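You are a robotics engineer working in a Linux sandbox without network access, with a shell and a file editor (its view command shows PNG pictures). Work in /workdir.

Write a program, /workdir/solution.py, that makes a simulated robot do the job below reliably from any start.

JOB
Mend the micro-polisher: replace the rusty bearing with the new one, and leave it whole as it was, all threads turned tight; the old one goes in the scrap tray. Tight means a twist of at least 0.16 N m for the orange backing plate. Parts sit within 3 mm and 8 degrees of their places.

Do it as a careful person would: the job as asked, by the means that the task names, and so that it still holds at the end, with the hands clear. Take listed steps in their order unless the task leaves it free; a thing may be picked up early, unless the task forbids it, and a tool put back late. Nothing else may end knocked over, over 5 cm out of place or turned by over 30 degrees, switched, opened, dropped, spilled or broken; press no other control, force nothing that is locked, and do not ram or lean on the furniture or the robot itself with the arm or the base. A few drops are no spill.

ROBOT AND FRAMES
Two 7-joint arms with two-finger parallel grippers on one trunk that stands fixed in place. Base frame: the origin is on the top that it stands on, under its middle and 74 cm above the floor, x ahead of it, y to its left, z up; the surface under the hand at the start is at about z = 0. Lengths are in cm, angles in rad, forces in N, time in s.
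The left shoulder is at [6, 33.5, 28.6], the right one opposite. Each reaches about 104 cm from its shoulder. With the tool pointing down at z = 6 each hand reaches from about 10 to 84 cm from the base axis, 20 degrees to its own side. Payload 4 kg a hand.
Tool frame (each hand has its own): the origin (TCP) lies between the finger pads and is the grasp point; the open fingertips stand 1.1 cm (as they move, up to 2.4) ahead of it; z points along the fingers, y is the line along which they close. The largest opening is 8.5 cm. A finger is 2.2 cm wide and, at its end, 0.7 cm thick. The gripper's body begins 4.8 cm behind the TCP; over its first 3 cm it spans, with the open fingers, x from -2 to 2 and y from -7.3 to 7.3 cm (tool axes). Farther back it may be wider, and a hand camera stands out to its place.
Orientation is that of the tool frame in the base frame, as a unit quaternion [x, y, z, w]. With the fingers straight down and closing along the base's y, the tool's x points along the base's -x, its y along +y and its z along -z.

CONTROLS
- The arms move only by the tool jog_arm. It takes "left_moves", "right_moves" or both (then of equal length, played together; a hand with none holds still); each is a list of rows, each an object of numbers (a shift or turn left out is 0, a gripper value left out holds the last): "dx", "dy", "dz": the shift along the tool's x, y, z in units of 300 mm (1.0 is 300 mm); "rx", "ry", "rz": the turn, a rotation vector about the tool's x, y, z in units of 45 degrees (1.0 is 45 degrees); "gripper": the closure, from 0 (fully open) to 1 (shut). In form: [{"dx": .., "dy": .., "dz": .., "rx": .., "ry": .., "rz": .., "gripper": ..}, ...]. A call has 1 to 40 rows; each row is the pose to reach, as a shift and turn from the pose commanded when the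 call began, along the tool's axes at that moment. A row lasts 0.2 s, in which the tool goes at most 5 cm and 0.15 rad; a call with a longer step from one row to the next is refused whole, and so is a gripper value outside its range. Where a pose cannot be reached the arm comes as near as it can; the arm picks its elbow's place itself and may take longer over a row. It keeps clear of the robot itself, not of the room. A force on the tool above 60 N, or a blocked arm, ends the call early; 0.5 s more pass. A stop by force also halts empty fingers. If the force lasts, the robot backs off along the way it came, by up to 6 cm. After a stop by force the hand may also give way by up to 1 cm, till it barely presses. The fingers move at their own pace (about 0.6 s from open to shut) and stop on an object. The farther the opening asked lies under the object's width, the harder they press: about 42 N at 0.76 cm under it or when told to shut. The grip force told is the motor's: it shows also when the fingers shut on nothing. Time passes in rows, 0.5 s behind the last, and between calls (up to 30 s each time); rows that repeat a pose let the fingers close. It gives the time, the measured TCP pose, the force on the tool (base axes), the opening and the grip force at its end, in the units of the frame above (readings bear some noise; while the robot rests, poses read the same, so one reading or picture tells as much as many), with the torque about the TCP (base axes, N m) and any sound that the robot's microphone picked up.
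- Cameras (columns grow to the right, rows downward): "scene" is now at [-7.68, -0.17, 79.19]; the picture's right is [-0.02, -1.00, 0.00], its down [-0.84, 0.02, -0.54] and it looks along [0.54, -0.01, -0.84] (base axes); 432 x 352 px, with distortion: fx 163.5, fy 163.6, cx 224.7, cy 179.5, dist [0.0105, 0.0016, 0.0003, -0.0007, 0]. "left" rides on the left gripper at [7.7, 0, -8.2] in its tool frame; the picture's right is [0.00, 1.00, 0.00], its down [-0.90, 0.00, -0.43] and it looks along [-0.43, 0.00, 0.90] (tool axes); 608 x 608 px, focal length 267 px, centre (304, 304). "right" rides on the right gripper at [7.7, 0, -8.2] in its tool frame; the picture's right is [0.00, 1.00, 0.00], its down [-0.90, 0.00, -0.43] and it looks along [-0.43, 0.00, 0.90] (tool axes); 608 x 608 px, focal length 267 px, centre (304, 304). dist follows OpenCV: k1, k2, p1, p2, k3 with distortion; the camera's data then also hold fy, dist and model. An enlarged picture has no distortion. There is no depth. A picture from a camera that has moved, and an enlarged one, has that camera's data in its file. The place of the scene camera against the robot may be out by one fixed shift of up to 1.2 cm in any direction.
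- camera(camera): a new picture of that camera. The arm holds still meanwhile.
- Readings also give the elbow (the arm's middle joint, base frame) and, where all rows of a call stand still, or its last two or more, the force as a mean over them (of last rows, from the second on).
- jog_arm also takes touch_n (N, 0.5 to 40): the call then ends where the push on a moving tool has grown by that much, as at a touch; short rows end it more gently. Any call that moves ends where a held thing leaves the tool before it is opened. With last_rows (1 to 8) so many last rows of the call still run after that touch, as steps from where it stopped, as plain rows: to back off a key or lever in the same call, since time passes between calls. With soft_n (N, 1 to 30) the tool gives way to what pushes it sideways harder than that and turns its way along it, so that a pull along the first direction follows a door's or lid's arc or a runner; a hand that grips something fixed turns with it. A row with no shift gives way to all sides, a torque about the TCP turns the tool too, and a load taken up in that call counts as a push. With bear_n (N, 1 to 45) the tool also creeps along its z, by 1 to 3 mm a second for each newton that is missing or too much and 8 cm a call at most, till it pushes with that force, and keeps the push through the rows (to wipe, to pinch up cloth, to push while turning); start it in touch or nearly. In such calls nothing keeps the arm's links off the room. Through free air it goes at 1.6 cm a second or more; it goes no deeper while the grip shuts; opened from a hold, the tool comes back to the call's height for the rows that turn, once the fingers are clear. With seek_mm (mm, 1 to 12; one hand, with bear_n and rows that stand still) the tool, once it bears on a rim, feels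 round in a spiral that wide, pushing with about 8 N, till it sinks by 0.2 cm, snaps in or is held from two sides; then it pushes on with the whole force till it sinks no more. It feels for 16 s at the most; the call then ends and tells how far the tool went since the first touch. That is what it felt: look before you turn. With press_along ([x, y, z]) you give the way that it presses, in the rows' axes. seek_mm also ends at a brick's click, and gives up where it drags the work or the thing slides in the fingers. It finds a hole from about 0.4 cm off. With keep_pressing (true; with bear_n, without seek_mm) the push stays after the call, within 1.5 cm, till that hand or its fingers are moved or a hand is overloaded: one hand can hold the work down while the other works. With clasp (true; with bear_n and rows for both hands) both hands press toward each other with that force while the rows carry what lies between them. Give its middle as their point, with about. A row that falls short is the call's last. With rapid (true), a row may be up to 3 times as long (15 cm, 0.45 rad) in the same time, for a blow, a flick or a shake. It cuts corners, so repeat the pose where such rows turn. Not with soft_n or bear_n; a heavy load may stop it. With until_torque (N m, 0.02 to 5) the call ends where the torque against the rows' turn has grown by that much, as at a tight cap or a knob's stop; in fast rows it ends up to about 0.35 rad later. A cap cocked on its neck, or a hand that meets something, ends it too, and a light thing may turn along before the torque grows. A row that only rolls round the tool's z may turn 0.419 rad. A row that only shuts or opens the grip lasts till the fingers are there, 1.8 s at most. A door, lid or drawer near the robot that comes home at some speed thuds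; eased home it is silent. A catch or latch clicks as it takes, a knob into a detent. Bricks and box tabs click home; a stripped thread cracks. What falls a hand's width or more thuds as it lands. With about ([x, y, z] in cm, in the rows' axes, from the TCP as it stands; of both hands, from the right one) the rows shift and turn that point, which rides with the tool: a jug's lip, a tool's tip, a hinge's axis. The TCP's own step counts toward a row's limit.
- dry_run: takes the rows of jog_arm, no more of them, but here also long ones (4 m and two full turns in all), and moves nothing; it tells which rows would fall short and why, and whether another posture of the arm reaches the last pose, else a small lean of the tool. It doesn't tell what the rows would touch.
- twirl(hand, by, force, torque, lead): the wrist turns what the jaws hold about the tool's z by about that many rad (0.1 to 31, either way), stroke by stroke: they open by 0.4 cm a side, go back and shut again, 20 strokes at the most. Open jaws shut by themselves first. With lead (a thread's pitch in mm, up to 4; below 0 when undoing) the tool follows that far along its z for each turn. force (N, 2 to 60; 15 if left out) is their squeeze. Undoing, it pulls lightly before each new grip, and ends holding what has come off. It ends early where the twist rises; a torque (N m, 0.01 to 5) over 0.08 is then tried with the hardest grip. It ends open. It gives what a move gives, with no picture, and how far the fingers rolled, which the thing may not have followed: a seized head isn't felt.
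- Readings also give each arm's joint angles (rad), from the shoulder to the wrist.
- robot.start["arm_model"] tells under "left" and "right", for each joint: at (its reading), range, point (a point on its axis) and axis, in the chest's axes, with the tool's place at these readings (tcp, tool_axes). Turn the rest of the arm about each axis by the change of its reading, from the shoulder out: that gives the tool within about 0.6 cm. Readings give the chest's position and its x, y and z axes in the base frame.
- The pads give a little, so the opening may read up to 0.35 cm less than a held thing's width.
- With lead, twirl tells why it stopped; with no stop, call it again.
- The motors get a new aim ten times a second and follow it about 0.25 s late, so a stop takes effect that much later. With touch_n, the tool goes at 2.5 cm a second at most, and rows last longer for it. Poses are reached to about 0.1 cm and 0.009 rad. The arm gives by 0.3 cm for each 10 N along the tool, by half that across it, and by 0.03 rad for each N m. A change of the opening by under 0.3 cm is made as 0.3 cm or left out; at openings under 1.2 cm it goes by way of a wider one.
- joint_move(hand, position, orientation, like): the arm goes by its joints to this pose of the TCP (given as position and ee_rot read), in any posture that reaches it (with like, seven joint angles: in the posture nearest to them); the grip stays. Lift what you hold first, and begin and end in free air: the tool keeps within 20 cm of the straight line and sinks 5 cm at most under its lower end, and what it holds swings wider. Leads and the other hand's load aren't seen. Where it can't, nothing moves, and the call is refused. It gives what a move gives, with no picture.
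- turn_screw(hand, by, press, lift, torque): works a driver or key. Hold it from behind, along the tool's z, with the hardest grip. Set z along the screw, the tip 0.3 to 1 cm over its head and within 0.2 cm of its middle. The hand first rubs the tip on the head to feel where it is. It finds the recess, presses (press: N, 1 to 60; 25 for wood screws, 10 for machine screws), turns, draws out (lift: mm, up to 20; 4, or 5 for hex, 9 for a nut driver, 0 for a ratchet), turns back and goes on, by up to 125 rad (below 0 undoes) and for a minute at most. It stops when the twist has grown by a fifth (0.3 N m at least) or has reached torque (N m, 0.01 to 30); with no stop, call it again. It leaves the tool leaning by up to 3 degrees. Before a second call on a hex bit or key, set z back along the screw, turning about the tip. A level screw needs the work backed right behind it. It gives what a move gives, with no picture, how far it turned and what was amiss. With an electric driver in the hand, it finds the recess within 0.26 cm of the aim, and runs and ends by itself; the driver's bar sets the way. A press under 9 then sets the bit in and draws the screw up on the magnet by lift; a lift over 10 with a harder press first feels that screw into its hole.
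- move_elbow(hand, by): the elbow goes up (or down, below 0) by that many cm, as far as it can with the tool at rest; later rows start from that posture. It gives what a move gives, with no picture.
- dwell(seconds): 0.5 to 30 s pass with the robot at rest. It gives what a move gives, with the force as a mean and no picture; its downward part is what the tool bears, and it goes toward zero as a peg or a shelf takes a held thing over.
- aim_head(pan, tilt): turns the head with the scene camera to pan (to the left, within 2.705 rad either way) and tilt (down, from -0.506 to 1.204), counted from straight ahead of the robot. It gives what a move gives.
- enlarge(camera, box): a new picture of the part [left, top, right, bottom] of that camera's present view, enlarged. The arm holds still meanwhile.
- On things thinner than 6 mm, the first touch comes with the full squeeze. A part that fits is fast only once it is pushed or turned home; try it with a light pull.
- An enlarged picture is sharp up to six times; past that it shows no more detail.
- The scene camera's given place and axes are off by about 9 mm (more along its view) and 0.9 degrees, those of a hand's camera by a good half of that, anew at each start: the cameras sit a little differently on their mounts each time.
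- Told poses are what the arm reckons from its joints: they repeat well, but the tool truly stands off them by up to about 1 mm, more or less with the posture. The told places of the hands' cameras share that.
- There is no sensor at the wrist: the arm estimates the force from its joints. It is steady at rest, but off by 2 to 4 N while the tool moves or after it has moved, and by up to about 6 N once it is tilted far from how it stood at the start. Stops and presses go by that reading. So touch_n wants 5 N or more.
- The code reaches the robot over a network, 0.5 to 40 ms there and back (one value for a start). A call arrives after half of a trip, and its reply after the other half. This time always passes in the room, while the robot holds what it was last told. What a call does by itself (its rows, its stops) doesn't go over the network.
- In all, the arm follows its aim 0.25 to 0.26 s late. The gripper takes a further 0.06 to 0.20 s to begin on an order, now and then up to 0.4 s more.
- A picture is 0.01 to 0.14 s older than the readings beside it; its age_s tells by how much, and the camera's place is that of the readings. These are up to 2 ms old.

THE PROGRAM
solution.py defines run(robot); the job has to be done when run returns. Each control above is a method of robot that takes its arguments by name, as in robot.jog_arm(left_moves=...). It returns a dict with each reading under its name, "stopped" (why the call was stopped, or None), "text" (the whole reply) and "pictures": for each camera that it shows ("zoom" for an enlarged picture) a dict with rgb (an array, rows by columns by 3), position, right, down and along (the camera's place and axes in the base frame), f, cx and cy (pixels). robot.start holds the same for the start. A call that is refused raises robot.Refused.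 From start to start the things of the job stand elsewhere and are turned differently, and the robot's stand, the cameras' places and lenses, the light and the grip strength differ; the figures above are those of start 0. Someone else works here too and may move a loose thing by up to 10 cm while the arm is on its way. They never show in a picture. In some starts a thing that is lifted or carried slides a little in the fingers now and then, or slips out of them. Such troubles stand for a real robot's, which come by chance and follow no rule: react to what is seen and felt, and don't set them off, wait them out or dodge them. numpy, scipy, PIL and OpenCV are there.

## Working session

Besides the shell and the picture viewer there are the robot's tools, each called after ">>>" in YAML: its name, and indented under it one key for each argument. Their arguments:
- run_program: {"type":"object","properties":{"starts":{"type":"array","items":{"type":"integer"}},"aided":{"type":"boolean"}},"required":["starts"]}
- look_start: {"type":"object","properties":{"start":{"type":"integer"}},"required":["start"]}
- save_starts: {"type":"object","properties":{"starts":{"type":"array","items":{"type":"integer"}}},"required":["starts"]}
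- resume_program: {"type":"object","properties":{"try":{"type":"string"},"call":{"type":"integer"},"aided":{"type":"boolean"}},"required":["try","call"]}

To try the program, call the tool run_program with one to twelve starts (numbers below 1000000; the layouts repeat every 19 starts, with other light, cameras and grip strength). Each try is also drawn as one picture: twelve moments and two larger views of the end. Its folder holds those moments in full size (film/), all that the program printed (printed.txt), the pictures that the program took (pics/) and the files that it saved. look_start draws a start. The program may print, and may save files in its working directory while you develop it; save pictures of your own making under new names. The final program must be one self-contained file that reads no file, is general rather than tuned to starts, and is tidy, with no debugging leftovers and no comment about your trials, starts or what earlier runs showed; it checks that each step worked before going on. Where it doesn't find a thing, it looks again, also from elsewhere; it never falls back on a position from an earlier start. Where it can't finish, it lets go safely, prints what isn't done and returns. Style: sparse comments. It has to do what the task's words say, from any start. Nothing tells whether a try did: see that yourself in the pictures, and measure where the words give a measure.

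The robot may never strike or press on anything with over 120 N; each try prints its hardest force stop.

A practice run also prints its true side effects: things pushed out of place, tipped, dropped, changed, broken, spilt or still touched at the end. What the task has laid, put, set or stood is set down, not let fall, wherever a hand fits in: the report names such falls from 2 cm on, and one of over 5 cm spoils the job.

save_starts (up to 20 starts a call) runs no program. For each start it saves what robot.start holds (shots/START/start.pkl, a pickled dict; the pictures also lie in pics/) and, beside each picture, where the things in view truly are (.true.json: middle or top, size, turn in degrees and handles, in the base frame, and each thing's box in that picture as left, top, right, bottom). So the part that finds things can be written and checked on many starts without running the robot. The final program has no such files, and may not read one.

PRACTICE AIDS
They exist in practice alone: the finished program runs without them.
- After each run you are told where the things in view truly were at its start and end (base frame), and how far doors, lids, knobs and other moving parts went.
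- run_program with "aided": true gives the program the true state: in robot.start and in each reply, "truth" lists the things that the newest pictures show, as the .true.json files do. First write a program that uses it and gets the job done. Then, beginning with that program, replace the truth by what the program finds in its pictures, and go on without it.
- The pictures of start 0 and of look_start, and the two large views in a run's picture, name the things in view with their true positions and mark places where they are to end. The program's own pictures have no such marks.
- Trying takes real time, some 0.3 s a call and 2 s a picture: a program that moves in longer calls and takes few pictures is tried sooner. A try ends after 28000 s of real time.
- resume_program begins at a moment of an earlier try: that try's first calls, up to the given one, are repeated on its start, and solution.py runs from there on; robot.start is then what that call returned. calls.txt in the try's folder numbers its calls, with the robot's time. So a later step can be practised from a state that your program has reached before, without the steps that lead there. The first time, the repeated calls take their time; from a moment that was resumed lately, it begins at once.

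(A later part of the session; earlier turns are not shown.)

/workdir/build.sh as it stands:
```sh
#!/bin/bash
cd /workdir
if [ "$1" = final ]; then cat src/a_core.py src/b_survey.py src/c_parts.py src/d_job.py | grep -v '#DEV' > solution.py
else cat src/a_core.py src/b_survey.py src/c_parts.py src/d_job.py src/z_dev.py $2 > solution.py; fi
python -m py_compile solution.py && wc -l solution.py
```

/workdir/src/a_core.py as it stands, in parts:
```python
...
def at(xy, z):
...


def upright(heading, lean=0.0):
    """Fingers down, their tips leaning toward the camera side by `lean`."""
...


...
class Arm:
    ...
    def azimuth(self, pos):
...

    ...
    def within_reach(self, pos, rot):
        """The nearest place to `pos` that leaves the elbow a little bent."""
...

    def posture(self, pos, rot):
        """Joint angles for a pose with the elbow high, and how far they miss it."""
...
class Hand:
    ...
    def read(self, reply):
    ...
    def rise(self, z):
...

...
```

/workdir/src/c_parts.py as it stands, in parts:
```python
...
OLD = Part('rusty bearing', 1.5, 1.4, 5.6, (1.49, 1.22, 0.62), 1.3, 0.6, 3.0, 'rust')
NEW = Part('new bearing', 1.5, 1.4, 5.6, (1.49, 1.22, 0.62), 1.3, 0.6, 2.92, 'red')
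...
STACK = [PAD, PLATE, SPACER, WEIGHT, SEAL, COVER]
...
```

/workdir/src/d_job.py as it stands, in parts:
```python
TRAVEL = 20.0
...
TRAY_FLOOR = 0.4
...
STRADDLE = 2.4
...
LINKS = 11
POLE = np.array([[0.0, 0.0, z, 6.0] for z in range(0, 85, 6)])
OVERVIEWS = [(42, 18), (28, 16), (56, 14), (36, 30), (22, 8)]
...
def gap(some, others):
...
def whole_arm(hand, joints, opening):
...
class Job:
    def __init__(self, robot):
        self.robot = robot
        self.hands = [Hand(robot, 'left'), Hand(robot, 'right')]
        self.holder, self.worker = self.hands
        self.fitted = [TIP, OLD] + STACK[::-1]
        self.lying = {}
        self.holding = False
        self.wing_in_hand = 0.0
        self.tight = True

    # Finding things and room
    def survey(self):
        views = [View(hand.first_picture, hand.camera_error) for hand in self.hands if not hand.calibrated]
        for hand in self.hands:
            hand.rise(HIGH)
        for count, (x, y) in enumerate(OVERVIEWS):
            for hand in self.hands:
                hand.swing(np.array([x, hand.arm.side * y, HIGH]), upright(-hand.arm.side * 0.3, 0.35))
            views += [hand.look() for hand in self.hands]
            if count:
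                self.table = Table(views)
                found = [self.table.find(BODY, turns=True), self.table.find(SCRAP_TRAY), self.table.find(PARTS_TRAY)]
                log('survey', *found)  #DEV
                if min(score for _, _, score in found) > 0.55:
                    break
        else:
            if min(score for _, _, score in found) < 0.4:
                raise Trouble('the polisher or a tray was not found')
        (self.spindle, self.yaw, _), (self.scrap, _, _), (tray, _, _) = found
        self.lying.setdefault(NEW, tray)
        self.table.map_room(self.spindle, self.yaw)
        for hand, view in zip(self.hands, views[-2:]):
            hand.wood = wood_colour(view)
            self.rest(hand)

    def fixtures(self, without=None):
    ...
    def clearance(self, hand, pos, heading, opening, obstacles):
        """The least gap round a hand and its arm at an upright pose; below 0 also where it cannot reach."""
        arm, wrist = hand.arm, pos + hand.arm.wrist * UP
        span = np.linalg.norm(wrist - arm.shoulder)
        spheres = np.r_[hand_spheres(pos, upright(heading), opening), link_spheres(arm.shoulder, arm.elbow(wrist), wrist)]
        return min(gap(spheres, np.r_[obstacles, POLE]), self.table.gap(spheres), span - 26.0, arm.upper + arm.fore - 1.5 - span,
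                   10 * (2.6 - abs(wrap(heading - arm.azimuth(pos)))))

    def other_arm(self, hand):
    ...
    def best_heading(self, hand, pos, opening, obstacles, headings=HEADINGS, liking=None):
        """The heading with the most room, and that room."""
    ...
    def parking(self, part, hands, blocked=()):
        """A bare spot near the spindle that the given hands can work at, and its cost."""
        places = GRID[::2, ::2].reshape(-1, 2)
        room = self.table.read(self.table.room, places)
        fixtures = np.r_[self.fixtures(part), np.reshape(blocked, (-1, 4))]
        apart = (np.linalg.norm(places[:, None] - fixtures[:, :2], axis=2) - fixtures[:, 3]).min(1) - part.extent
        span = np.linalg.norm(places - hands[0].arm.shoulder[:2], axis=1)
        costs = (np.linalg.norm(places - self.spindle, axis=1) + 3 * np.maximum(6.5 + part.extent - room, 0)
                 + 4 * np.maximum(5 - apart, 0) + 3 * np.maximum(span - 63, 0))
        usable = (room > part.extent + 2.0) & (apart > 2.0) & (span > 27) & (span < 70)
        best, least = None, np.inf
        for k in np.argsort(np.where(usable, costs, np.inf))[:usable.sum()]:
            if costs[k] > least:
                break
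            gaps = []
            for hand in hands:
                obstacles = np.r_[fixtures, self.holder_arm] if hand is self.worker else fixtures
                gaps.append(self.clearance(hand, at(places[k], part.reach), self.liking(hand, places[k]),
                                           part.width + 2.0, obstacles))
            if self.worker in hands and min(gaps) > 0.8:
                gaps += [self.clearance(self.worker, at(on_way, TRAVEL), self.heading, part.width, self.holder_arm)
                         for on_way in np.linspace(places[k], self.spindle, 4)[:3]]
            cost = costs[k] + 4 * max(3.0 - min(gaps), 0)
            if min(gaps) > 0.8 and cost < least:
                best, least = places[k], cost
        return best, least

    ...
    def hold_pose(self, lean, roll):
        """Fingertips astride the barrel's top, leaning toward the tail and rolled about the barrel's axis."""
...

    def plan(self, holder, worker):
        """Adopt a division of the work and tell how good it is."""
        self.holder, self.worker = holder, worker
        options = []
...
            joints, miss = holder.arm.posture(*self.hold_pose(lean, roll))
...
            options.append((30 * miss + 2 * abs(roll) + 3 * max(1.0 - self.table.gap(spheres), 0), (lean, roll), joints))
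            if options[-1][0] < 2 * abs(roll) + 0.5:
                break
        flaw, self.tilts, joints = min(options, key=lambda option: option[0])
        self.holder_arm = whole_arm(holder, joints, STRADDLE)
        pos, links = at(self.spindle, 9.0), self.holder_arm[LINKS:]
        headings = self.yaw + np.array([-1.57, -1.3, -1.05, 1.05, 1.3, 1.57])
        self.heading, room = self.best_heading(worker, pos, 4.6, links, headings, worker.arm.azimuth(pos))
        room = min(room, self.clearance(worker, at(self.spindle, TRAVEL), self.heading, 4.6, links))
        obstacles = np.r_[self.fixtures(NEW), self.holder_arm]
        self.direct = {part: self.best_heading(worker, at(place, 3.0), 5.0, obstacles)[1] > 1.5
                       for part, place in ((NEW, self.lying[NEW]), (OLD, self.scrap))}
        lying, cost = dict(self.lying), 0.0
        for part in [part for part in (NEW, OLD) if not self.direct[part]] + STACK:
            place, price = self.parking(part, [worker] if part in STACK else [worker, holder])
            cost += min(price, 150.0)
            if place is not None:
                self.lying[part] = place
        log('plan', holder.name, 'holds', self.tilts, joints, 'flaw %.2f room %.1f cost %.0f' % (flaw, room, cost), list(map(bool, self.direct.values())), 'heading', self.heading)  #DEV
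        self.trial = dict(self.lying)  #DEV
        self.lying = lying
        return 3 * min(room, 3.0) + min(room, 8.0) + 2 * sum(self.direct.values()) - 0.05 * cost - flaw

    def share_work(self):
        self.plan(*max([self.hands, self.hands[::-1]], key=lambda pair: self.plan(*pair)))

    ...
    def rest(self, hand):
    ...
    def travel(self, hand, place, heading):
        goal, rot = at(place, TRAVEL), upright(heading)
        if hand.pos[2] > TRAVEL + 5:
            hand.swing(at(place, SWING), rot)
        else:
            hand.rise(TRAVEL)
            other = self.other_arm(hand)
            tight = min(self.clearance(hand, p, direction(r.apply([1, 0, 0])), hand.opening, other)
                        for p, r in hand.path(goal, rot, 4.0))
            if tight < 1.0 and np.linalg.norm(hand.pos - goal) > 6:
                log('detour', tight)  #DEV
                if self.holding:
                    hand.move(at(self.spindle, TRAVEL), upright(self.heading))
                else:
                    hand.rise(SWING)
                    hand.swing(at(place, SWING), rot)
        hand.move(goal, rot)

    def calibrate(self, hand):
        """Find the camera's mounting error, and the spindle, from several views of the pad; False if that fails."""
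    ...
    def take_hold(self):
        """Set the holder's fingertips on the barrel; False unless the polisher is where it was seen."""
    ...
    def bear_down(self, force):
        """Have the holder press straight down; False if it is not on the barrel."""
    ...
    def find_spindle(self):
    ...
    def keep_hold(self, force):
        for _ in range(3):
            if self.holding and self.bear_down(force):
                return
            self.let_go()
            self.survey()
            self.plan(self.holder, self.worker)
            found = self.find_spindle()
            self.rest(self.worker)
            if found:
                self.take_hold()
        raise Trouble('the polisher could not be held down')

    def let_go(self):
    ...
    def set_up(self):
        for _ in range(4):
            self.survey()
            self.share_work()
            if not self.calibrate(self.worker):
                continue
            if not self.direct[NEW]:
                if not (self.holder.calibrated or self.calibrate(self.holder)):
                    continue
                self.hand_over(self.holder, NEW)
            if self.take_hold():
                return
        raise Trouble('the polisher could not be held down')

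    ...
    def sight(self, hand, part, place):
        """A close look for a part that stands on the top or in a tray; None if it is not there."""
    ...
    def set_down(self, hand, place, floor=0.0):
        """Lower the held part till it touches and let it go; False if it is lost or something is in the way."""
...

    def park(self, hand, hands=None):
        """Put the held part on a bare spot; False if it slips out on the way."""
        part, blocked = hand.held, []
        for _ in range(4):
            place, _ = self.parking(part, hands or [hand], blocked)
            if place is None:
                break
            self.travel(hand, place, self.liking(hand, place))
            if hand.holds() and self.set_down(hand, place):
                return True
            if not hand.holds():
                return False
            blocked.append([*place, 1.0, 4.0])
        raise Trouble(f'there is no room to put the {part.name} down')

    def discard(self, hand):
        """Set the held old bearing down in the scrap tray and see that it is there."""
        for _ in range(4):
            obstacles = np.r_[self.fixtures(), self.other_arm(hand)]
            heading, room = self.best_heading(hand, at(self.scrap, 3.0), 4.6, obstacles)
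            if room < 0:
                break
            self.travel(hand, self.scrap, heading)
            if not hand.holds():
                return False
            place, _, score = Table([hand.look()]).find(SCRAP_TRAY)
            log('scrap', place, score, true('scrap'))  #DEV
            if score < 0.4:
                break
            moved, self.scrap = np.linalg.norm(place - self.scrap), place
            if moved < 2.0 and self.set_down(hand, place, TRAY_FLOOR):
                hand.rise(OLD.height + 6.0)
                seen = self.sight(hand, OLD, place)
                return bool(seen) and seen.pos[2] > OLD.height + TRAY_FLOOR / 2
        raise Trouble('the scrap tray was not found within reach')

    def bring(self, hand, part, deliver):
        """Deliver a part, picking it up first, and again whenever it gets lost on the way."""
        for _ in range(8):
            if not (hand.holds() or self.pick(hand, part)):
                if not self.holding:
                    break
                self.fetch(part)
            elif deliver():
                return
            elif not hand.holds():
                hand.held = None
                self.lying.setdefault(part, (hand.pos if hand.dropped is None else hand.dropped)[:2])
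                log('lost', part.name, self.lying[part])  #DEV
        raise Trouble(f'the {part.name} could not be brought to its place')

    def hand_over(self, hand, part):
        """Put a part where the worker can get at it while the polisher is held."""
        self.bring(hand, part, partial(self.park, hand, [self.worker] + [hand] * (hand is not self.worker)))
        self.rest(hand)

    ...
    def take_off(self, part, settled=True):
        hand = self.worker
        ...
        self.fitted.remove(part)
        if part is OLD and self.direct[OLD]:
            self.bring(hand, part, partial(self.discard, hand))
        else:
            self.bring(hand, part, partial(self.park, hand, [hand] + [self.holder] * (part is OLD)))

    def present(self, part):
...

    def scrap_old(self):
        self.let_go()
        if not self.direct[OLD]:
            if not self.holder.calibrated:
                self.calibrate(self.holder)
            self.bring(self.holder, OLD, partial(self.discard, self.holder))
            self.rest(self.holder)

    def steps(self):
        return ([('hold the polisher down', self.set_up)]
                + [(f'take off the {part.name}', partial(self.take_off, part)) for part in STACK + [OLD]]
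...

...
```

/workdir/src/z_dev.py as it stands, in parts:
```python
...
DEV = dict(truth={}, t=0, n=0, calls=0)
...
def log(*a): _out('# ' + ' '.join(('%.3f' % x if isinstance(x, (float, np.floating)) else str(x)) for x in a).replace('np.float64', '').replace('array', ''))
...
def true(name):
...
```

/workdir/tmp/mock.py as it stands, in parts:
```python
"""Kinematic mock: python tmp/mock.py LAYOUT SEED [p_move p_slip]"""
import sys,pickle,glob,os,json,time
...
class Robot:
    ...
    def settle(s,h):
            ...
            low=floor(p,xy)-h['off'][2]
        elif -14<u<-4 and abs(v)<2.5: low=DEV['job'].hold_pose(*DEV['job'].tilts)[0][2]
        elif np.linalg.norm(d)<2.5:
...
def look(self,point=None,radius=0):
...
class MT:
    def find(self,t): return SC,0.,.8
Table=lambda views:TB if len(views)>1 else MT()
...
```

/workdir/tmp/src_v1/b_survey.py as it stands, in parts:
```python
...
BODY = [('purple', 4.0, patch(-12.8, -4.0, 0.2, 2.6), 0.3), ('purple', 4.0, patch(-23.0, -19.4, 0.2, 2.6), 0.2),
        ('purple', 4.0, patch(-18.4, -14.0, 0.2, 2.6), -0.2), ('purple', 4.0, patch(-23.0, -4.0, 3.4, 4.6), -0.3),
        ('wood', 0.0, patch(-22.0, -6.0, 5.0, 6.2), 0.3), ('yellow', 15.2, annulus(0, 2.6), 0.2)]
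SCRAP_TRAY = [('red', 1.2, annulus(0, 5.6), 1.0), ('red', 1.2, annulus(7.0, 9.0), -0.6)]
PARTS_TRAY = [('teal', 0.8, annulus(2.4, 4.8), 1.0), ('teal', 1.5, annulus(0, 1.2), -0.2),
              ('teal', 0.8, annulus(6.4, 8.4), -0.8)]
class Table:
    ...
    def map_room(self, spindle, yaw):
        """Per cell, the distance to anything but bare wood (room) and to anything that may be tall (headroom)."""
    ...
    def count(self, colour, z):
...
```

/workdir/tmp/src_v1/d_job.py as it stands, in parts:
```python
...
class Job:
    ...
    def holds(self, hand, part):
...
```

```bash
cd /workdir; grep -v "grip" runs/019*/log.txt | cut -c1-330
```

```text
   1 l 1 n1 -> [41.79 34.79 37.99] h-3.14 j7 -2.38 el [20 56 61] F[ 0.8 -0.5  0.5] T0.05 op 8.51/0 
   3 l 9 swing -> [48.05 35.01 57.96] h0.01 j7 -0.16 el [-6 31 69] F[-1.9  0.5  2.7] T-0.08 op 8.51/0 
   5 r 17 swing -> [ 47.95 -35.02  58.02] h0.00 j7 0.13 el [ -6 -32  69] F[-0.9 -2.  -5. ] T0.29 op 8.51/0 
# goal right [ 11.65 -10.5 ] span 24.266 30.950 42.082 31.444
   6 r 21 swing -> [ 11.62 -10.47  37.96] h1.34 j7 0.03 el [  4 -41  70] F[-1.3 -0.1  0.7] T-0.05 op 8.51/0 
   7 r 23 n5 -> [ 11.62 -10.58  19.94] h1.34 j7 0.02 el [  6 -34  71] F[-0.6 -0.1  0.4] T0.03 op 8.51/0 
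#  [ 1.22 -0.03 -0.1   2.28  0.    0.9   0.02]
   8 r 24 n4 -> [ 11.67 -10.51   6.02] h1.34 j7 -0.05 el [ 11 -18  68] F[ 0.  -0.4  0.4] T-0.07 op 8.51/0 
#  [ 1.3   0.39 -0.03  2.52  0.06  0.24 -0.05]
# every row is in reach
  10 r 26 n8 -> [ 11.68 -10.5   37.96] h1.34 j7 0.04 el [  4 -41  70] F[ 0.5  0.9 -0.7] T-0.10 op 8.51/0 
  12 r 31 swing -> [ 48.01 -35.04  58.01] h0.00 j7 0.13 el [ -6 -33  69] F[ 0.3 -1.6 -4.8] T0.19 op 8.51/0 
# goal left [ 11.65 -10.5 ] span 43.903 30.950 42.083 31.444
  13 l 36 swing -> [ 11.66 -10.51  37.95] h-1.45 j7 -0.00 el [ 9 21 69] F[1.3 0.4 2.4] T0.02 op 8.51/0 
  14 l 38 n5 -> [ 11.7  -10.51  19.94] h-1.45 j7 0.00 el [ 9 16 67] F[0.7 1.5 0.9] T0.03 op 8.51/0 
#  [ 1.41  0.42 -0.04  1.69  0.02  1.03 -0.  ]
  15 l 39 n4 -> [ 11.63 -10.51   5.96] h-1.45 j7 -0.00 el [10  8 62] F[ 1.1 -0.4  2.2] T0.03 op 8.51/0 
#  [ 1.42  0.65 -0.02  1.86  0.01  0.64  0.  ]
# every row is in reach
  17 l 41 n8 -> [ 11.63 -10.46  38.05] h-1.45 j7 -0.01 el [ 8 21 69] F[0.7 0.5 0.5] T0.00 op 8.51/0 
  19 l 47 swing -> [47.97 35.02 57.97] h0.00 j7 -0.17 el [-6 32 69] F[-0.5  1.3  3.4] T-0.21 op 8.51/0 
# goal left [13.9   5.35] span 28.919 30.950 42.083 31.444
  20 l 51 swing -> [13.89  5.37 38.01] h-1.31 j7 -0.03 el [ 6 36 71] F[1.8 0.6 1.8] T0.02 op 8.51/0 
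  21 l 53 n5 -> [13.89  5.38 19.96] h-1.31 j7 0.01 el [ 8 29 70] F[ 0.5 -0.7  0.9] T-0.03 op 8.51/0 
#  [ 1.14  0.11 -0.16  2.14  0.02  0.9  -0.01]
  22 l 54 n4 -> [13.87  5.35  5.97] h-1.31 j7 0.04 el [12 16 67] F[ 0.2 -0.2  2. ] T0.16 op 8.51/0 
#  [ 1.25  0.45 -0.05  2.35  0.06  0.35 -0.04]
# every row is in reach
  23 l 56 n8 -> [13.93  5.41 38.05] h-1.31 j7 -0.03 el [ 5 36 71] F[ 0.1 -1.4  0. ] T-0.08 op 8.51/0 
  25 l 62 swing -> [48.01 35.02 57.99] h-0.00 j7 -0.17 el [-6 31 69] F[-0.7  0.7  3.2] T-0.09 op 8.51/0 
# goal right [ 8 14] span 47.847 30.950 42.082 31.444
  26 r 66 swing -> [ 7.95 14.02 37.99] h1.53 j7 0.01 el [  7 -17  68] F[1.9 0.  0.1] T-0.06 op 8.51/0 
  27 r 68 n5 -> [ 7.97 13.94 19.9 ] h1.53 j7 0.02 el [  7 -14  66] F[ 0.4 -0.5  0.6] T0.03 op 8.51/0 
#  [ 1.55  0.48  0.04  1.59 -0.02  1.07  0.02]
  28 r 69 n4 -> [ 8.   14.03  6.03] h1.53 j7 0.01 el [ 8 -6 61] F[ 0.4 -0.7  1.3] T-0.13 op 8.51/0 
#  [ 1.54  0.69  0.02  1.75 -0.01  0.7   0.01]
# every row is in reach
  30 r 72 n9 -> [ 8.01 13.94 38.  ] h1.53 j7 0.02 el [  7 -18  68] F[0.7 0.4 0.8] T-0.08 op 8.51/0 
  32 r 78 swing -> [ 48.01 -35.04  58.03] h-0.00 j7 0.13 el [ -6 -33  69] F[-0.1  0.2 -4. ] T-0.08 op 8.51/0 
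# goal right [ 76 -22] span 70.928 30.950 42.082 31.444
  33 r 81 swing -> [ 67.52 -23.38  33.14] h0.16 j7 0.02 el [ 38 -28  56] F[ 0.5 -0.5  0.5] T-0.11 op 8.51/0 
  34 r 83 n4 -> [ 74.76 -22.19  21.56] h0.17 j7 0.01 el [ 45 -27  43] F[ 0.1  0.2 -0.6] T-0.11 op 8.51/0 out of reach
  35 r 85 n4 -> [ 76.04 -22.02   6.05] h0.17 j7 0.02 el [ 45 -27  42] F[ 0.5 -0.6  0.1] T-0.07 op 8.51/0 
#  [ 0.16  1.24  0.04  0.5  -0.04  1.4   0.02]
# every row is in reach
  36 r 87 n8 -> [ 67.59 -23.42  33.25] h0.16 j7 0.02 el [ 37 -28  56] F[-1.7 -0.4  0.1] T-0.11 op 8.51/0 
  38 r 92 swing -> [ 47.97 -35.03  57.95] h0.00 j7 0.12 el [ -7 -32  69] F[-0.5 -1.6 -4.1] T0.29 op 8.51/0 
```

```bash
cd /workdir; python - <<'E'
s=open('src/d_job.py').read()
def rep(a,b):
    global s
    assert s.count(a)>=1,a
    s=s.replace(a,b)
rep("POLE = np.array([[0.0, 0.0, z, 6.0] for z in range(0, 85, 6)])","POLE = np.array([[-5.0, 0.0, z, 6.0] for z in range(0, 85, 6)])")
rep("span - 26.0, arm.upper + arm.fore - 1.5 - span,\n                   10 *","span - 23.0,\n                   arm.upper + arm.fore - 1.5 - span, 10 *")
rep("3 * np.maximum(span - 63, 0)","3 * np.maximum(span - 60, 0)")
rep("        self.holding = False\n        self.wing_in_hand = 0.0\n        self.tight = True\n","        self.table = None\n        self.holding = self.tight = self.scrapped = False\n        self.wing_in_hand = 0.0\n")
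rep("""                self.table = Table(views)
                found = [self.table.find(BODY, turns=True), self.table.find(SCRAP_TRAY), self.table.find(PARTS_TRAY)]
""","""                table = Table(views)
                found = [table.find(BODY, turns=True), table.find(SCRAP_TRAY), table.find(PARTS_TRAY)]
""")
rep("""        self.lying.setdefault(NEW, tray)
        self.table.map_room(self.spindle, self.yaw)
""","""        if self.table is None:
            self.table, self.lying[NEW] = table, tray
            table.map_room(self.spindle, self.yaw)
""")
a=s.index("    def plan("); b=s.index("    def share_work(")
s=s[:a]+'''    def plan_hold(self):
        """Choose the holder's pose and the worker's heading; tells how much room they leave."""
        holder, worker, options = self.holder, self.worker, []
        for roll, lean in product((0.0, -0.25, 0.25, -0.5, 0.5), (0.45, 0.3, 0.15)):
            joints, miss = holder.arm.posture(*self.hold_pose(lean, roll))
            spheres = whole_arm(holder, joints, STRADDLE)
            flaw = 30 * miss + 2 * abs(roll) + 3 * max(1.0 - self.table.gap(spheres), 0)
            options.append((flaw, (lean, roll), spheres))
            if flaw < 2 * abs(roll) + 0.5:
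                break
        flaw, self.tilts, self.holder_arm = min(options, key=lambda option: option[0])
        pos, links = at(self.spindle, 9.0), self.holder_arm[LINKS:]
        headings = self.yaw + np.array([-1.57, -1.3, -1.05, 1.05, 1.3, 1.57])
        self.heading, room = self.best_heading(worker, pos, 4.6, links, headings, worker.arm.azimuth(pos))
        room = min(room, self.clearance(worker, at(self.spindle, TRAVEL), self.heading, 4.6, links))
        log('plan', holder.name, 'holds', self.tilts, 'flaw %.2f room %.1f' % (flaw, room), 'heading', self.heading)  #DEV
        return 3 * min(room, 3.0) + min(room, 8.0) - flaw

    def room_at(self, hand, place, holding=False):
        obstacles = np.r_[self.fixtures(NEW), self.holder_arm] if holding else self.fixtures(NEW)
        return self.best_heading(hand, at(place, 3.0), 5.0, obstacles)[1]

    def runner(self, place):
        """The hand for an errand while the polisher is not held: the worker, unless it lacks the room."""
        return max((self.worker, self.holder), key=lambda hand: min(self.room_at(hand, place), 1.0))

    def plan(self, holder, worker):
        """Adopt a division of the work and tell how good it is."""
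        self.holder, self.worker = holder, worker
        merit, lying = self.plan_hold(), dict(self.lying)
        relayed = [part for part, place in ((NEW, lying[NEW]), (OLD, self.scrap)) if self.room_at(worker, place, True) < 1.5]
        for part in relayed + STACK:
            place, cost = self.parking(part, [worker])
            merit -= 0.05 * min(cost, 150.0)
            if place is not None:
                self.lying[part] = place
        log('plan merit', merit, [part.name for part in relayed])  #DEV
        self.trial = dict(self.lying)  #DEV
        self.lying = lying
        return merit - 2 * len(relayed)

'''+s[b:]
rep("""            if self.holding and self.bear_down(force):
                return
            self.let_go()
            self.survey()
            self.plan(self.holder, self.worker)
            found = self.find_spindle()
            self.rest(self.worker)
            if found:
                self.take_hold()
""","""            if (self.holding or self.take_hold()) and self.bear_down(force):
                return
            self.let_go()
            self.survey()
            self.plan_hold()
            self.find_spindle()
            self.rest(self.worker)
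""")
rep("""            if not self.direct[NEW]:
                if not (self.holder.calibrated or self.calibrate(self.holder)):
                    continue
                self.hand_over(self.holder, NEW)
""","""            if self.room_at(self.worker, self.lying[NEW], True) < 1.5:
                hand = self.runner(self.lying[NEW])
                if not (hand.calibrated or self.calibrate(hand)):
                    continue
                self.hand_over(hand, NEW)
""")
a=s.index("    def discard("); b=s.index("    def bring(")
s=s[:a]+'''    def discard(self, hand):
        """Set the held old bearing down in the scrap tray and see that it is there."""
        for _ in range(4):
            obstacles = np.r_[self.fixtures(), self.other_arm(hand)]
            heading, room = self.best_heading(hand, at(self.scrap, 3.0), 4.6, obstacles)
            if room < (1.5 if self.holding else -1.0) or not hand.holds():
                break
            self.travel(hand, self.scrap, heading)
            place, _, score = Table([hand.look()]).find(SCRAP_TRAY)
            log('scrap', place, score, true('scrap'))  #DEV
            if score < 0.4:
                break
            moved, self.scrap = np.linalg.norm(place - self.scrap), place
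            if moved < 2.0 and self.set_down(hand, place, TRAY_FLOOR):
                hand.rise(OLD.height + 6.0)
                seen = self.sight(hand, OLD, place)
                self.scrapped = seen is not None and seen.pos[2] > OLD.height + TRAY_FLOOR / 2
                break
        return self.scrapped

    def lay_aside(self, hand):
        if hand.held is not OLD:
            return self.park(hand)
        return self.discard(hand) or hand.holds() and self.park(hand, self.runner(self.scrap))

'''+s[b:]
rep('''    def park(self, hand, hands=None):
        """Put the held part on a bare spot; False if it slips out on the way."""''','''    def park(self, hand, taker=None):
        """Put the held part on a bare spot that its next taker can reach; False if it slips out on the way."""''')
rep("self.parking(part, hands or [hand], blocked)","self.parking(part, [hand] if taker in (None, hand) else [taker, hand], blocked)")
rep("partial(self.park, hand, [self.worker] + [hand] * (hand is not self.worker))","partial(self.park, hand, self.worker)")
rep("""        if part is OLD and self.direct[OLD]:
            self.bring(hand, part, partial(self.discard, hand))
        else:
            self.bring(hand, part, partial(self.park, hand, [hand] + [self.holder] * (part is OLD)))
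""","""        self.bring(hand, part, partial(self.lay_aside, hand))
""")
a=s.index("    def scrap_old("); b=s.index("    def steps(")
s=s[:a]+'''    def scrap_old(self):
        self.let_go()
        if not self.scrapped:
            hand = self.runner(self.scrap)
            if not hand.calibrated:
                self.calibrate(hand)
            self.bring(hand, OLD, partial(self.discard, hand))
            self.rest(hand)

'''+s[b:]
rep("        goal, rot = at(place, TRAVEL), upright(heading)\n","        rot = upright(heading)\n        goal = hand.arm.within_reach(at(place, TRAVEL), rot)\n")
open('src/d_job.py','w').write(s)
s=open('tmp/mock.py').read()
rep("elif -14<u<-4 and abs(v)<2.5:","elif -14<u<-4 and abs(v)<2.5 and pos[2]<10:")
open('tmp/mock.py','w').write(s)
E
./build.sh dev; time (for l in 0 2 10 11 17 18 14 16; do echo $l; done | OMP_NUM_THREADS=1 xargs -P2 -I{} sh -c 'python tmp/mock.py {} 1 0.3 0.05 2>&1 | tail -3 | cut -c1-200')
```

```text
1279 solution.py
2 1 OK t 702 calls 462 moves 1 slips 0 [('reach', 'right', array([ 11.5, -10.2,   7.4]), np.float64(1.4)), ('reach', 'right', array([ 11.5, -10.2,   4.4]), np.float64(2.0)), ('reach', 'right', array([
Stopped: the foam pad could not be brought to its place. Not done: fit the foam pad; leave the rusty bearing in the scrap tray, hands clear.
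0 1 FAIL t 806 calls 560 moves 3 slips 1 []
10 1 OK t 781 calls 524 moves 2 slips 1 []
11 1 OK t 993 calls 694 moves 7 slips 0 [('reach', 'left', array([4.2, 7.7, 3.1]), np.float64(0.9)), ('reach', 'left', array([4.2, 7.7, 3. ]), np.float64(0.9)), ('reach', 'left', array([4.2, 7.7, 3. ]
17 1 OK t 1013 calls 733 moves 11 slips 1 []
18 1 OK t 832 calls 570 moves 5 slips 1 []
Stopped: the new bearing could not be brought to its place. Not done: fit the new bearing; fit the bearing cover; fit the dust seal; fit the counterweight; fit the spacer; fit the backing plate; fit t
14 1 FAIL t 474 calls 333 moves 4 slips 0 []
    raise ValueError("Initial guess is outside of provided bounds")
ValueError: Initial guess is outside of provided bounds
real	3m28.165s
user	6m36.220s
sys	0m0.937s
```

```bash
cd /workdir; cat build.sh; wc -l src/*; cat src/a_core.py
```

```text
#!/bin/bash
cd /workdir
if [ "$1" = final ]; then cat src/a_core.py src/b_survey.py src/c_parts.py src/d_job.py | grep -v '#DEV' > solution.py
else cat src/a_core.py src/b_survey.py src/c_parts.py src/d_job.py src/z_dev.py $2 > solution.py; fi
python -m py_compile solution.py && wc -l solution.py
  271 src/a_core.py
  119 src/b_survey.py
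  131 src/c_parts.py
  716 src/d_job.py
   42 src/z_dev.py
 1279 total
"""Replace the micro-polisher's bearing: one hand holds the body down, the other strips and rebuilds the spindle.

Lengths are in cm, angles in rad. A hand's heading is the direction, seen from above, of its camera side.
"""
from contextlib import suppress
from dataclasses import dataclass, replace
from functools import partial
from itertools import product

import cv2
import numpy as np
from scipy.optimize import least_squares
from scipy.spatial.transform import Rotation as Rot

UP = np.array([0.0, 0.0, 1.0])
OPEN = 8.5
HIGH = 42.0
STILL = np.zeros(3), np.zeros(3)


class Trouble(Exception):
    """A step that could not be made to work."""


def wrap(angle):
    return (angle + np.pi) % (2 * np.pi) - np.pi


def unit(angle):
    return np.array([np.cos(angle), np.sin(angle)])


def direction(vector):
    return np.arctan2(vector[1], vector[0])


def at(xy, z):
    return np.array([xy[0], xy[1], z], float)


def upright(heading, lean=0.0):
    """Fingers down, their tips leaning toward the camera side by `lean`."""
    return Rot.from_euler('z', heading + np.pi) * Rot.from_euler('y', np.pi + lean)


def fingertip(opening):
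    """How far the fingertips stand ahead of the TCP."""
    return np.sqrt(5.71 ** 2 - (opening / 2 - 0.492) ** 2) - 3.244


class Arm:
    """Kinematics from the arm model that the robot tells."""

    def __init__(self, start, name):
        model = start['arm_model'][name]
        origin, axes = np.array(start['chest position']), np.array(start['chest axes'])
        self.side = 1 if name == 'left' else -1
        self.zero, self.range = np.array(model['at']), np.array(model['range'])
        self.points = np.array(model['point']) @ axes + origin
        self.axes = np.array(model['axis']) @ axes
        self.axes /= np.linalg.norm(self.axes, axis=1)[:, None]
        self.tcp = np.array(model['tcp']) @ axes + origin
        self.tool = (np.array(model['tool_axes']) @ axes).T
        self.shoulder = self.points[1]
        self.upper, self.fore, self.wrist = np.linalg.norm(
            np.diff([*self.points[1:6:2], self.tcp], axis=0), axis=1)

    def forward(self, joints):
        turns = Rot.from_rotvec(self.axes * (joints - self.zero)[:, None]).as_matrix()
        rot, shift, points = np.eye(3), np.zeros(3), []
        for point, turn in zip(self.points, turns):
            points.append(rot @ point + shift)
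            shift = shift + rot @ (point - turn @ point)
            rot = rot @ turn
        return rot @ self.tcp + shift, rot @ self.tool, np.array(points)

    def azimuth(self, pos):
        return direction(pos[:2] - self.shoulder[:2])

    def elbow(self, wrist):
        """The highest elbow for a wrist point."""
        span = np.linalg.norm(wrist - self.shoulder)
        way = (wrist - self.shoulder) / span
        along = min((self.upper ** 2 - self.fore ** 2 + span ** 2) / (2 * span), self.upper)
        rise = UP - way * way[2]
        return self.shoulder + along * way + np.sqrt(self.upper ** 2 - along ** 2) * rise / np.linalg.norm(rise)

    def within_reach(self, pos, rot):
        """The nearest place to `pos` that leaves the elbow a little bent."""
        way = pos - self.wrist * rot.apply(UP) - self.shoulder
        return pos - way * max(1 - (self.upper + self.fore - 2.0) / np.linalg.norm(way), 0)

    def posture(self, pos, rot):
        """Joint angles for a pose with the elbow high, and how far they miss it."""
        elbow = self.elbow(pos - self.wrist * rot.apply(UP))
        goal = rot.as_matrix()

        def miss(joints):
            tcp, tool, points = self.forward(joints)
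            return np.r_[tcp - pos, 30 * Rot.from_matrix(tool @ goal.T).as_rotvec(),
                         0.01 * (points[3] - elbow), 0.03 * joints[[2, 4]]]

        fits = [least_squares(miss, [-self.side * self.azimuth(pos), 0.5, 0, 1.4, 0, 1.2, roll], max_nfev=40,
                              bounds=(self.range[:, 0] + 0.12, self.range[:, 1] - 0.12)) for roll in (-2.0, 2.0)]
        best = min(fits, key=lambda fit: fit.cost)
        return best.x, np.linalg.norm(best.fun[:6])


class Hand:
    def __init__(self, robot, name):
        self.robot, self.name = robot, name
        self.arm = Arm(robot.start, name)
        self.read(robot.start)
        self.aim = self.pos, self.rot
        self.camera_error, self.calibrated = np.zeros(6), False
        self.wood = self.held = self.dropped = None
        self.first_picture = robot.start['pictures'][name]
        view = View(self.first_picture, self.camera_error)
        self.mount = self.rot.inv().apply(view.pos - self.pos), self.rot.inv().apply(view.axes)

    def read(self, reply):
        self.pos = np.array(reply[self.name + '_position'], float)
        self.rot = Rot.from_quat(reply[self.name + '_ee_rot'])
        self.joints = np.array(reply[self.name + '_joint angles'], float)
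        self.force = np.array(reply[self.name + '_contact_force'], float)
        self.twist = reply[self.name + '_ft_torque'][2]
        self.opening, self.grip_force = reply[self.name + '_opening'], reply[self.name + '_grip_force']
        self.stopped = reply.get('stopped') or ('out of reach' if 'out of reach' in reply.get('text', '') else None)
        dev_read(self, reply)  #DEV

    @property
    def heading(self):
        return direction(self.rot.apply([1, 0, 0]))

    @property
    def roll(self):
        """The last joint's angle, counted like the heading."""
        return -self.arm.side * self.joints[6]

    def jog(self, steps, **options):
        """Play (shift, turn) steps given in tool axes; True if the call ran to its end."""
        rows = [dict(zip(('dx', 'dy', 'dz', 'rx', 'ry', 'rz'),
                         map(float, np.r_[np.divide(shift, 30), np.divide(turn, np.pi / 4)]))) for shift, turn in steps]
        self.read(self.robot.jog_arm(**{self.name + '_moves': rows}, **options))
        pos, rot = self.aim
        shift, turn = steps[-1]
        self.aim = pos + rot.apply(shift), rot * Rot.from_rotvec(turn)
        off = np.linalg.norm(self.aim[0] - self.pos) > 0.18 or (self.aim[1].inv() * self.rot).magnitude() > 0.02
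        if self.stopped or off:
            self.aim = self.pos, self.rot
        if self.stopped and 'left the tool' in self.stopped:
            self.dropped = self.pos
        dev_jog(self, steps, options)  #DEV
        return not self.stopped

    def path(self, pos, rot, stride):
        """Steps along a straight line, turning whichever way keeps the last joint in range."""
        start, base = self.aim
        heading, goal = (direction(r.apply([1, 0, 0])) for r in (base, rot))
        swing = wrap(self.arm.azimuth(pos) - self.arm.azimuth(start))
        turn = wrap(goal - heading)
        if abs(turn) > 0.3 and abs(self.roll + turn - swing) > np.pi:
            turn -= 2 * np.pi * np.sign(self.roll + turn - swing)
        lean = (base.inv() * Rot.from_euler('z', -turn) * rot).as_rotvec()
        count = int(np.ceil(max(np.linalg.norm(pos - start) / stride, (abs(turn) + np.linalg.norm(lean)) / 0.14, 1)))
        return [(start + (pos - start) * k / count,
                 Rot.from_euler('z', turn * k / count) * base * Rot.from_rotvec(lean * k / count))
                for k in range(1, count + 1)]

    def slide(self, pos, rot=None, stride=4.0, **options):
        """Go straight to a pose; True unless something ended the move early."""
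        poses = self.path(np.asarray(pos, float), self.aim[1] if rot is None else rot, stride)
        for first in range(0, len(poses), 20):
            start, base = self.aim
            steps = [(base.inv().apply(p - start), (base.inv() * r).as_rotvec()) for p, r in poses[first:first + 20]]
            if not self.jog(steps, **options):
                return False
        return True

    def move(self, pos, rot=None, within=0.2):
        """Go to a pose through free air and make sure of having got there."""
        rot = self.aim[1] if rot is None else rot
        for _ in range(3):
            if np.linalg.norm(self.pos - pos) < within and (self.rot.inv() * rot).magnitude() < 0.025:
                return
            if self.slide(pos, rot):
                self.aim = 0.4 * self.aim[0] + 0.6 * self.pos, self.aim[1]
            elif 'left the tool' not in self.stopped:
                break
        if np.linalg.norm(self.pos - pos) > 0.5:
            raise Trouble(f'the {self.name} hand could not get to its place ({self.stopped})')

    def push(self, shift, rows=3):
        """Shift the aim, whatever resists, and read the force at rest."""
        shift = self.rot.inv().apply(shift)
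        return self.jog([(shift * min(k / rows, 1), np.zeros(3)) for k in range(1, rows + 3)])

    def turn(self, angle, step, pitch, **options):
        """Turn about the tool's axis, anticlockwise from above, following a right-hand thread."""
        count = int(np.ceil(abs(angle) / step))
        return self.jog([(-UP * pitch * part / (2 * np.pi), -UP * part)
                         for part in angle * np.arange(1, count + 1) / count], **options)

    def rise(self, z):
        if self.pos[2] < z - 0.2:
            self.move(self.arm.within_reach(at(self.aim[0], z), self.rot))

    def swing(self, pos, rot):
        """Go by the joints into the best posture for a pose; for use well above the table."""
        pos = self.arm.within_reach(pos, rot)
        joints, _ = self.arm.posture(pos, rot)
        try:
            self.read(self.robot.joint_move(hand=self.name, position=pos.tolist(), orientation=rot.as_quat().tolist(),
                                            like=joints.tolist()))
            self.aim = (pos, rot) if np.linalg.norm(self.pos - pos) < 0.18 else (self.pos, self.rot)
            dev_jog(self, 'swing', {})  #DEV
        except self.robot.Refused as refusal:
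            log('swing refused', refusal)  #DEV
            self.move(pos, rot)

    def grip(self, opening):
        row = {'gripper': float(np.clip(1 - opening / OPEN, 0, 1))}
        self.read(self.robot.jog_arm(**{self.name + '_moves': [row, row]}))
        dev_jog(self, 'grip %.1f' % opening, {})  #DEV
        return self.opening

    def holds(self):
        if self.held is None:
            return False
        return self.grip_force > 1.0 if self.held is PAD else abs(self.opening - self.held.width) < 0.3

    def release(self, part):
        self.grip(min(part.width + 1.6, OPEN))
        self.held = None

    def look(self, point=None, radius=0.0):
        """A picture of the hand's camera, enlarged to `radius` round `point` if that is given."""
        if point is None:
            reply = self.robot.camera(camera=self.name)
            dev_read(self, reply)  #DEV
            return View(reply['pictures'][self.name], self.camera_error)
        first, size = self.first_picture, len(self.first_picture['rgb'])
        ray = self.mount[1] @ (self.rot.inv().apply(point - self.pos) - self.mount[0])
        half = int(np.clip(first['f'] * (radius + 0.5) / max(ray[2], 1), size / 12, size / 2))
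        middle = np.array([first['cx'], first['cy']]) + first['f'] * ray[:2] / max(ray[2], 1)
        u, v = (int(c) for c in np.clip(middle, half, size - half))
        reply = self.robot.enlarge(camera=self.name, box=[u - half, v - half, u + half, v + half])
        dev_read(self, reply)  #DEV
        return View(reply['pictures']['zoom'], self.camera_error)


class View:
    """A picture with its camera, corrected by the camera's estimated mounting error."""

    def __init__(self, picture, error):
        self.picture = picture
        self.rgb = np.asarray(picture['rgb'], np.uint8)
        told = np.array([picture['right'], picture['down'], picture['along']], float)
        self.pos = np.array(picture['position']) + error[:3] @ told
        self.axes = Rot.from_rotvec(error[3:]).as_matrix() @ told
        self.f, self.middle = picture['f'], np.array([picture['cx'], picture['cy']]) - 0.5

    def project(self, points):
        rays = (points - self.pos) @ self.axes.T
        return self.middle + self.f * rays[..., :2] / np.maximum(rays[..., 2:], 1e-3)

    def sample(self, image, points, outside=0.0):
        """Values of an image of this view's size at the places of a 2-D array of points."""
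        pixels = self.project(points).astype(np.float32)
        return cv2.remap(image, pixels[..., 0], pixels[..., 1], cv2.INTER_LINEAR, borderValue=[outside] * 4)
```

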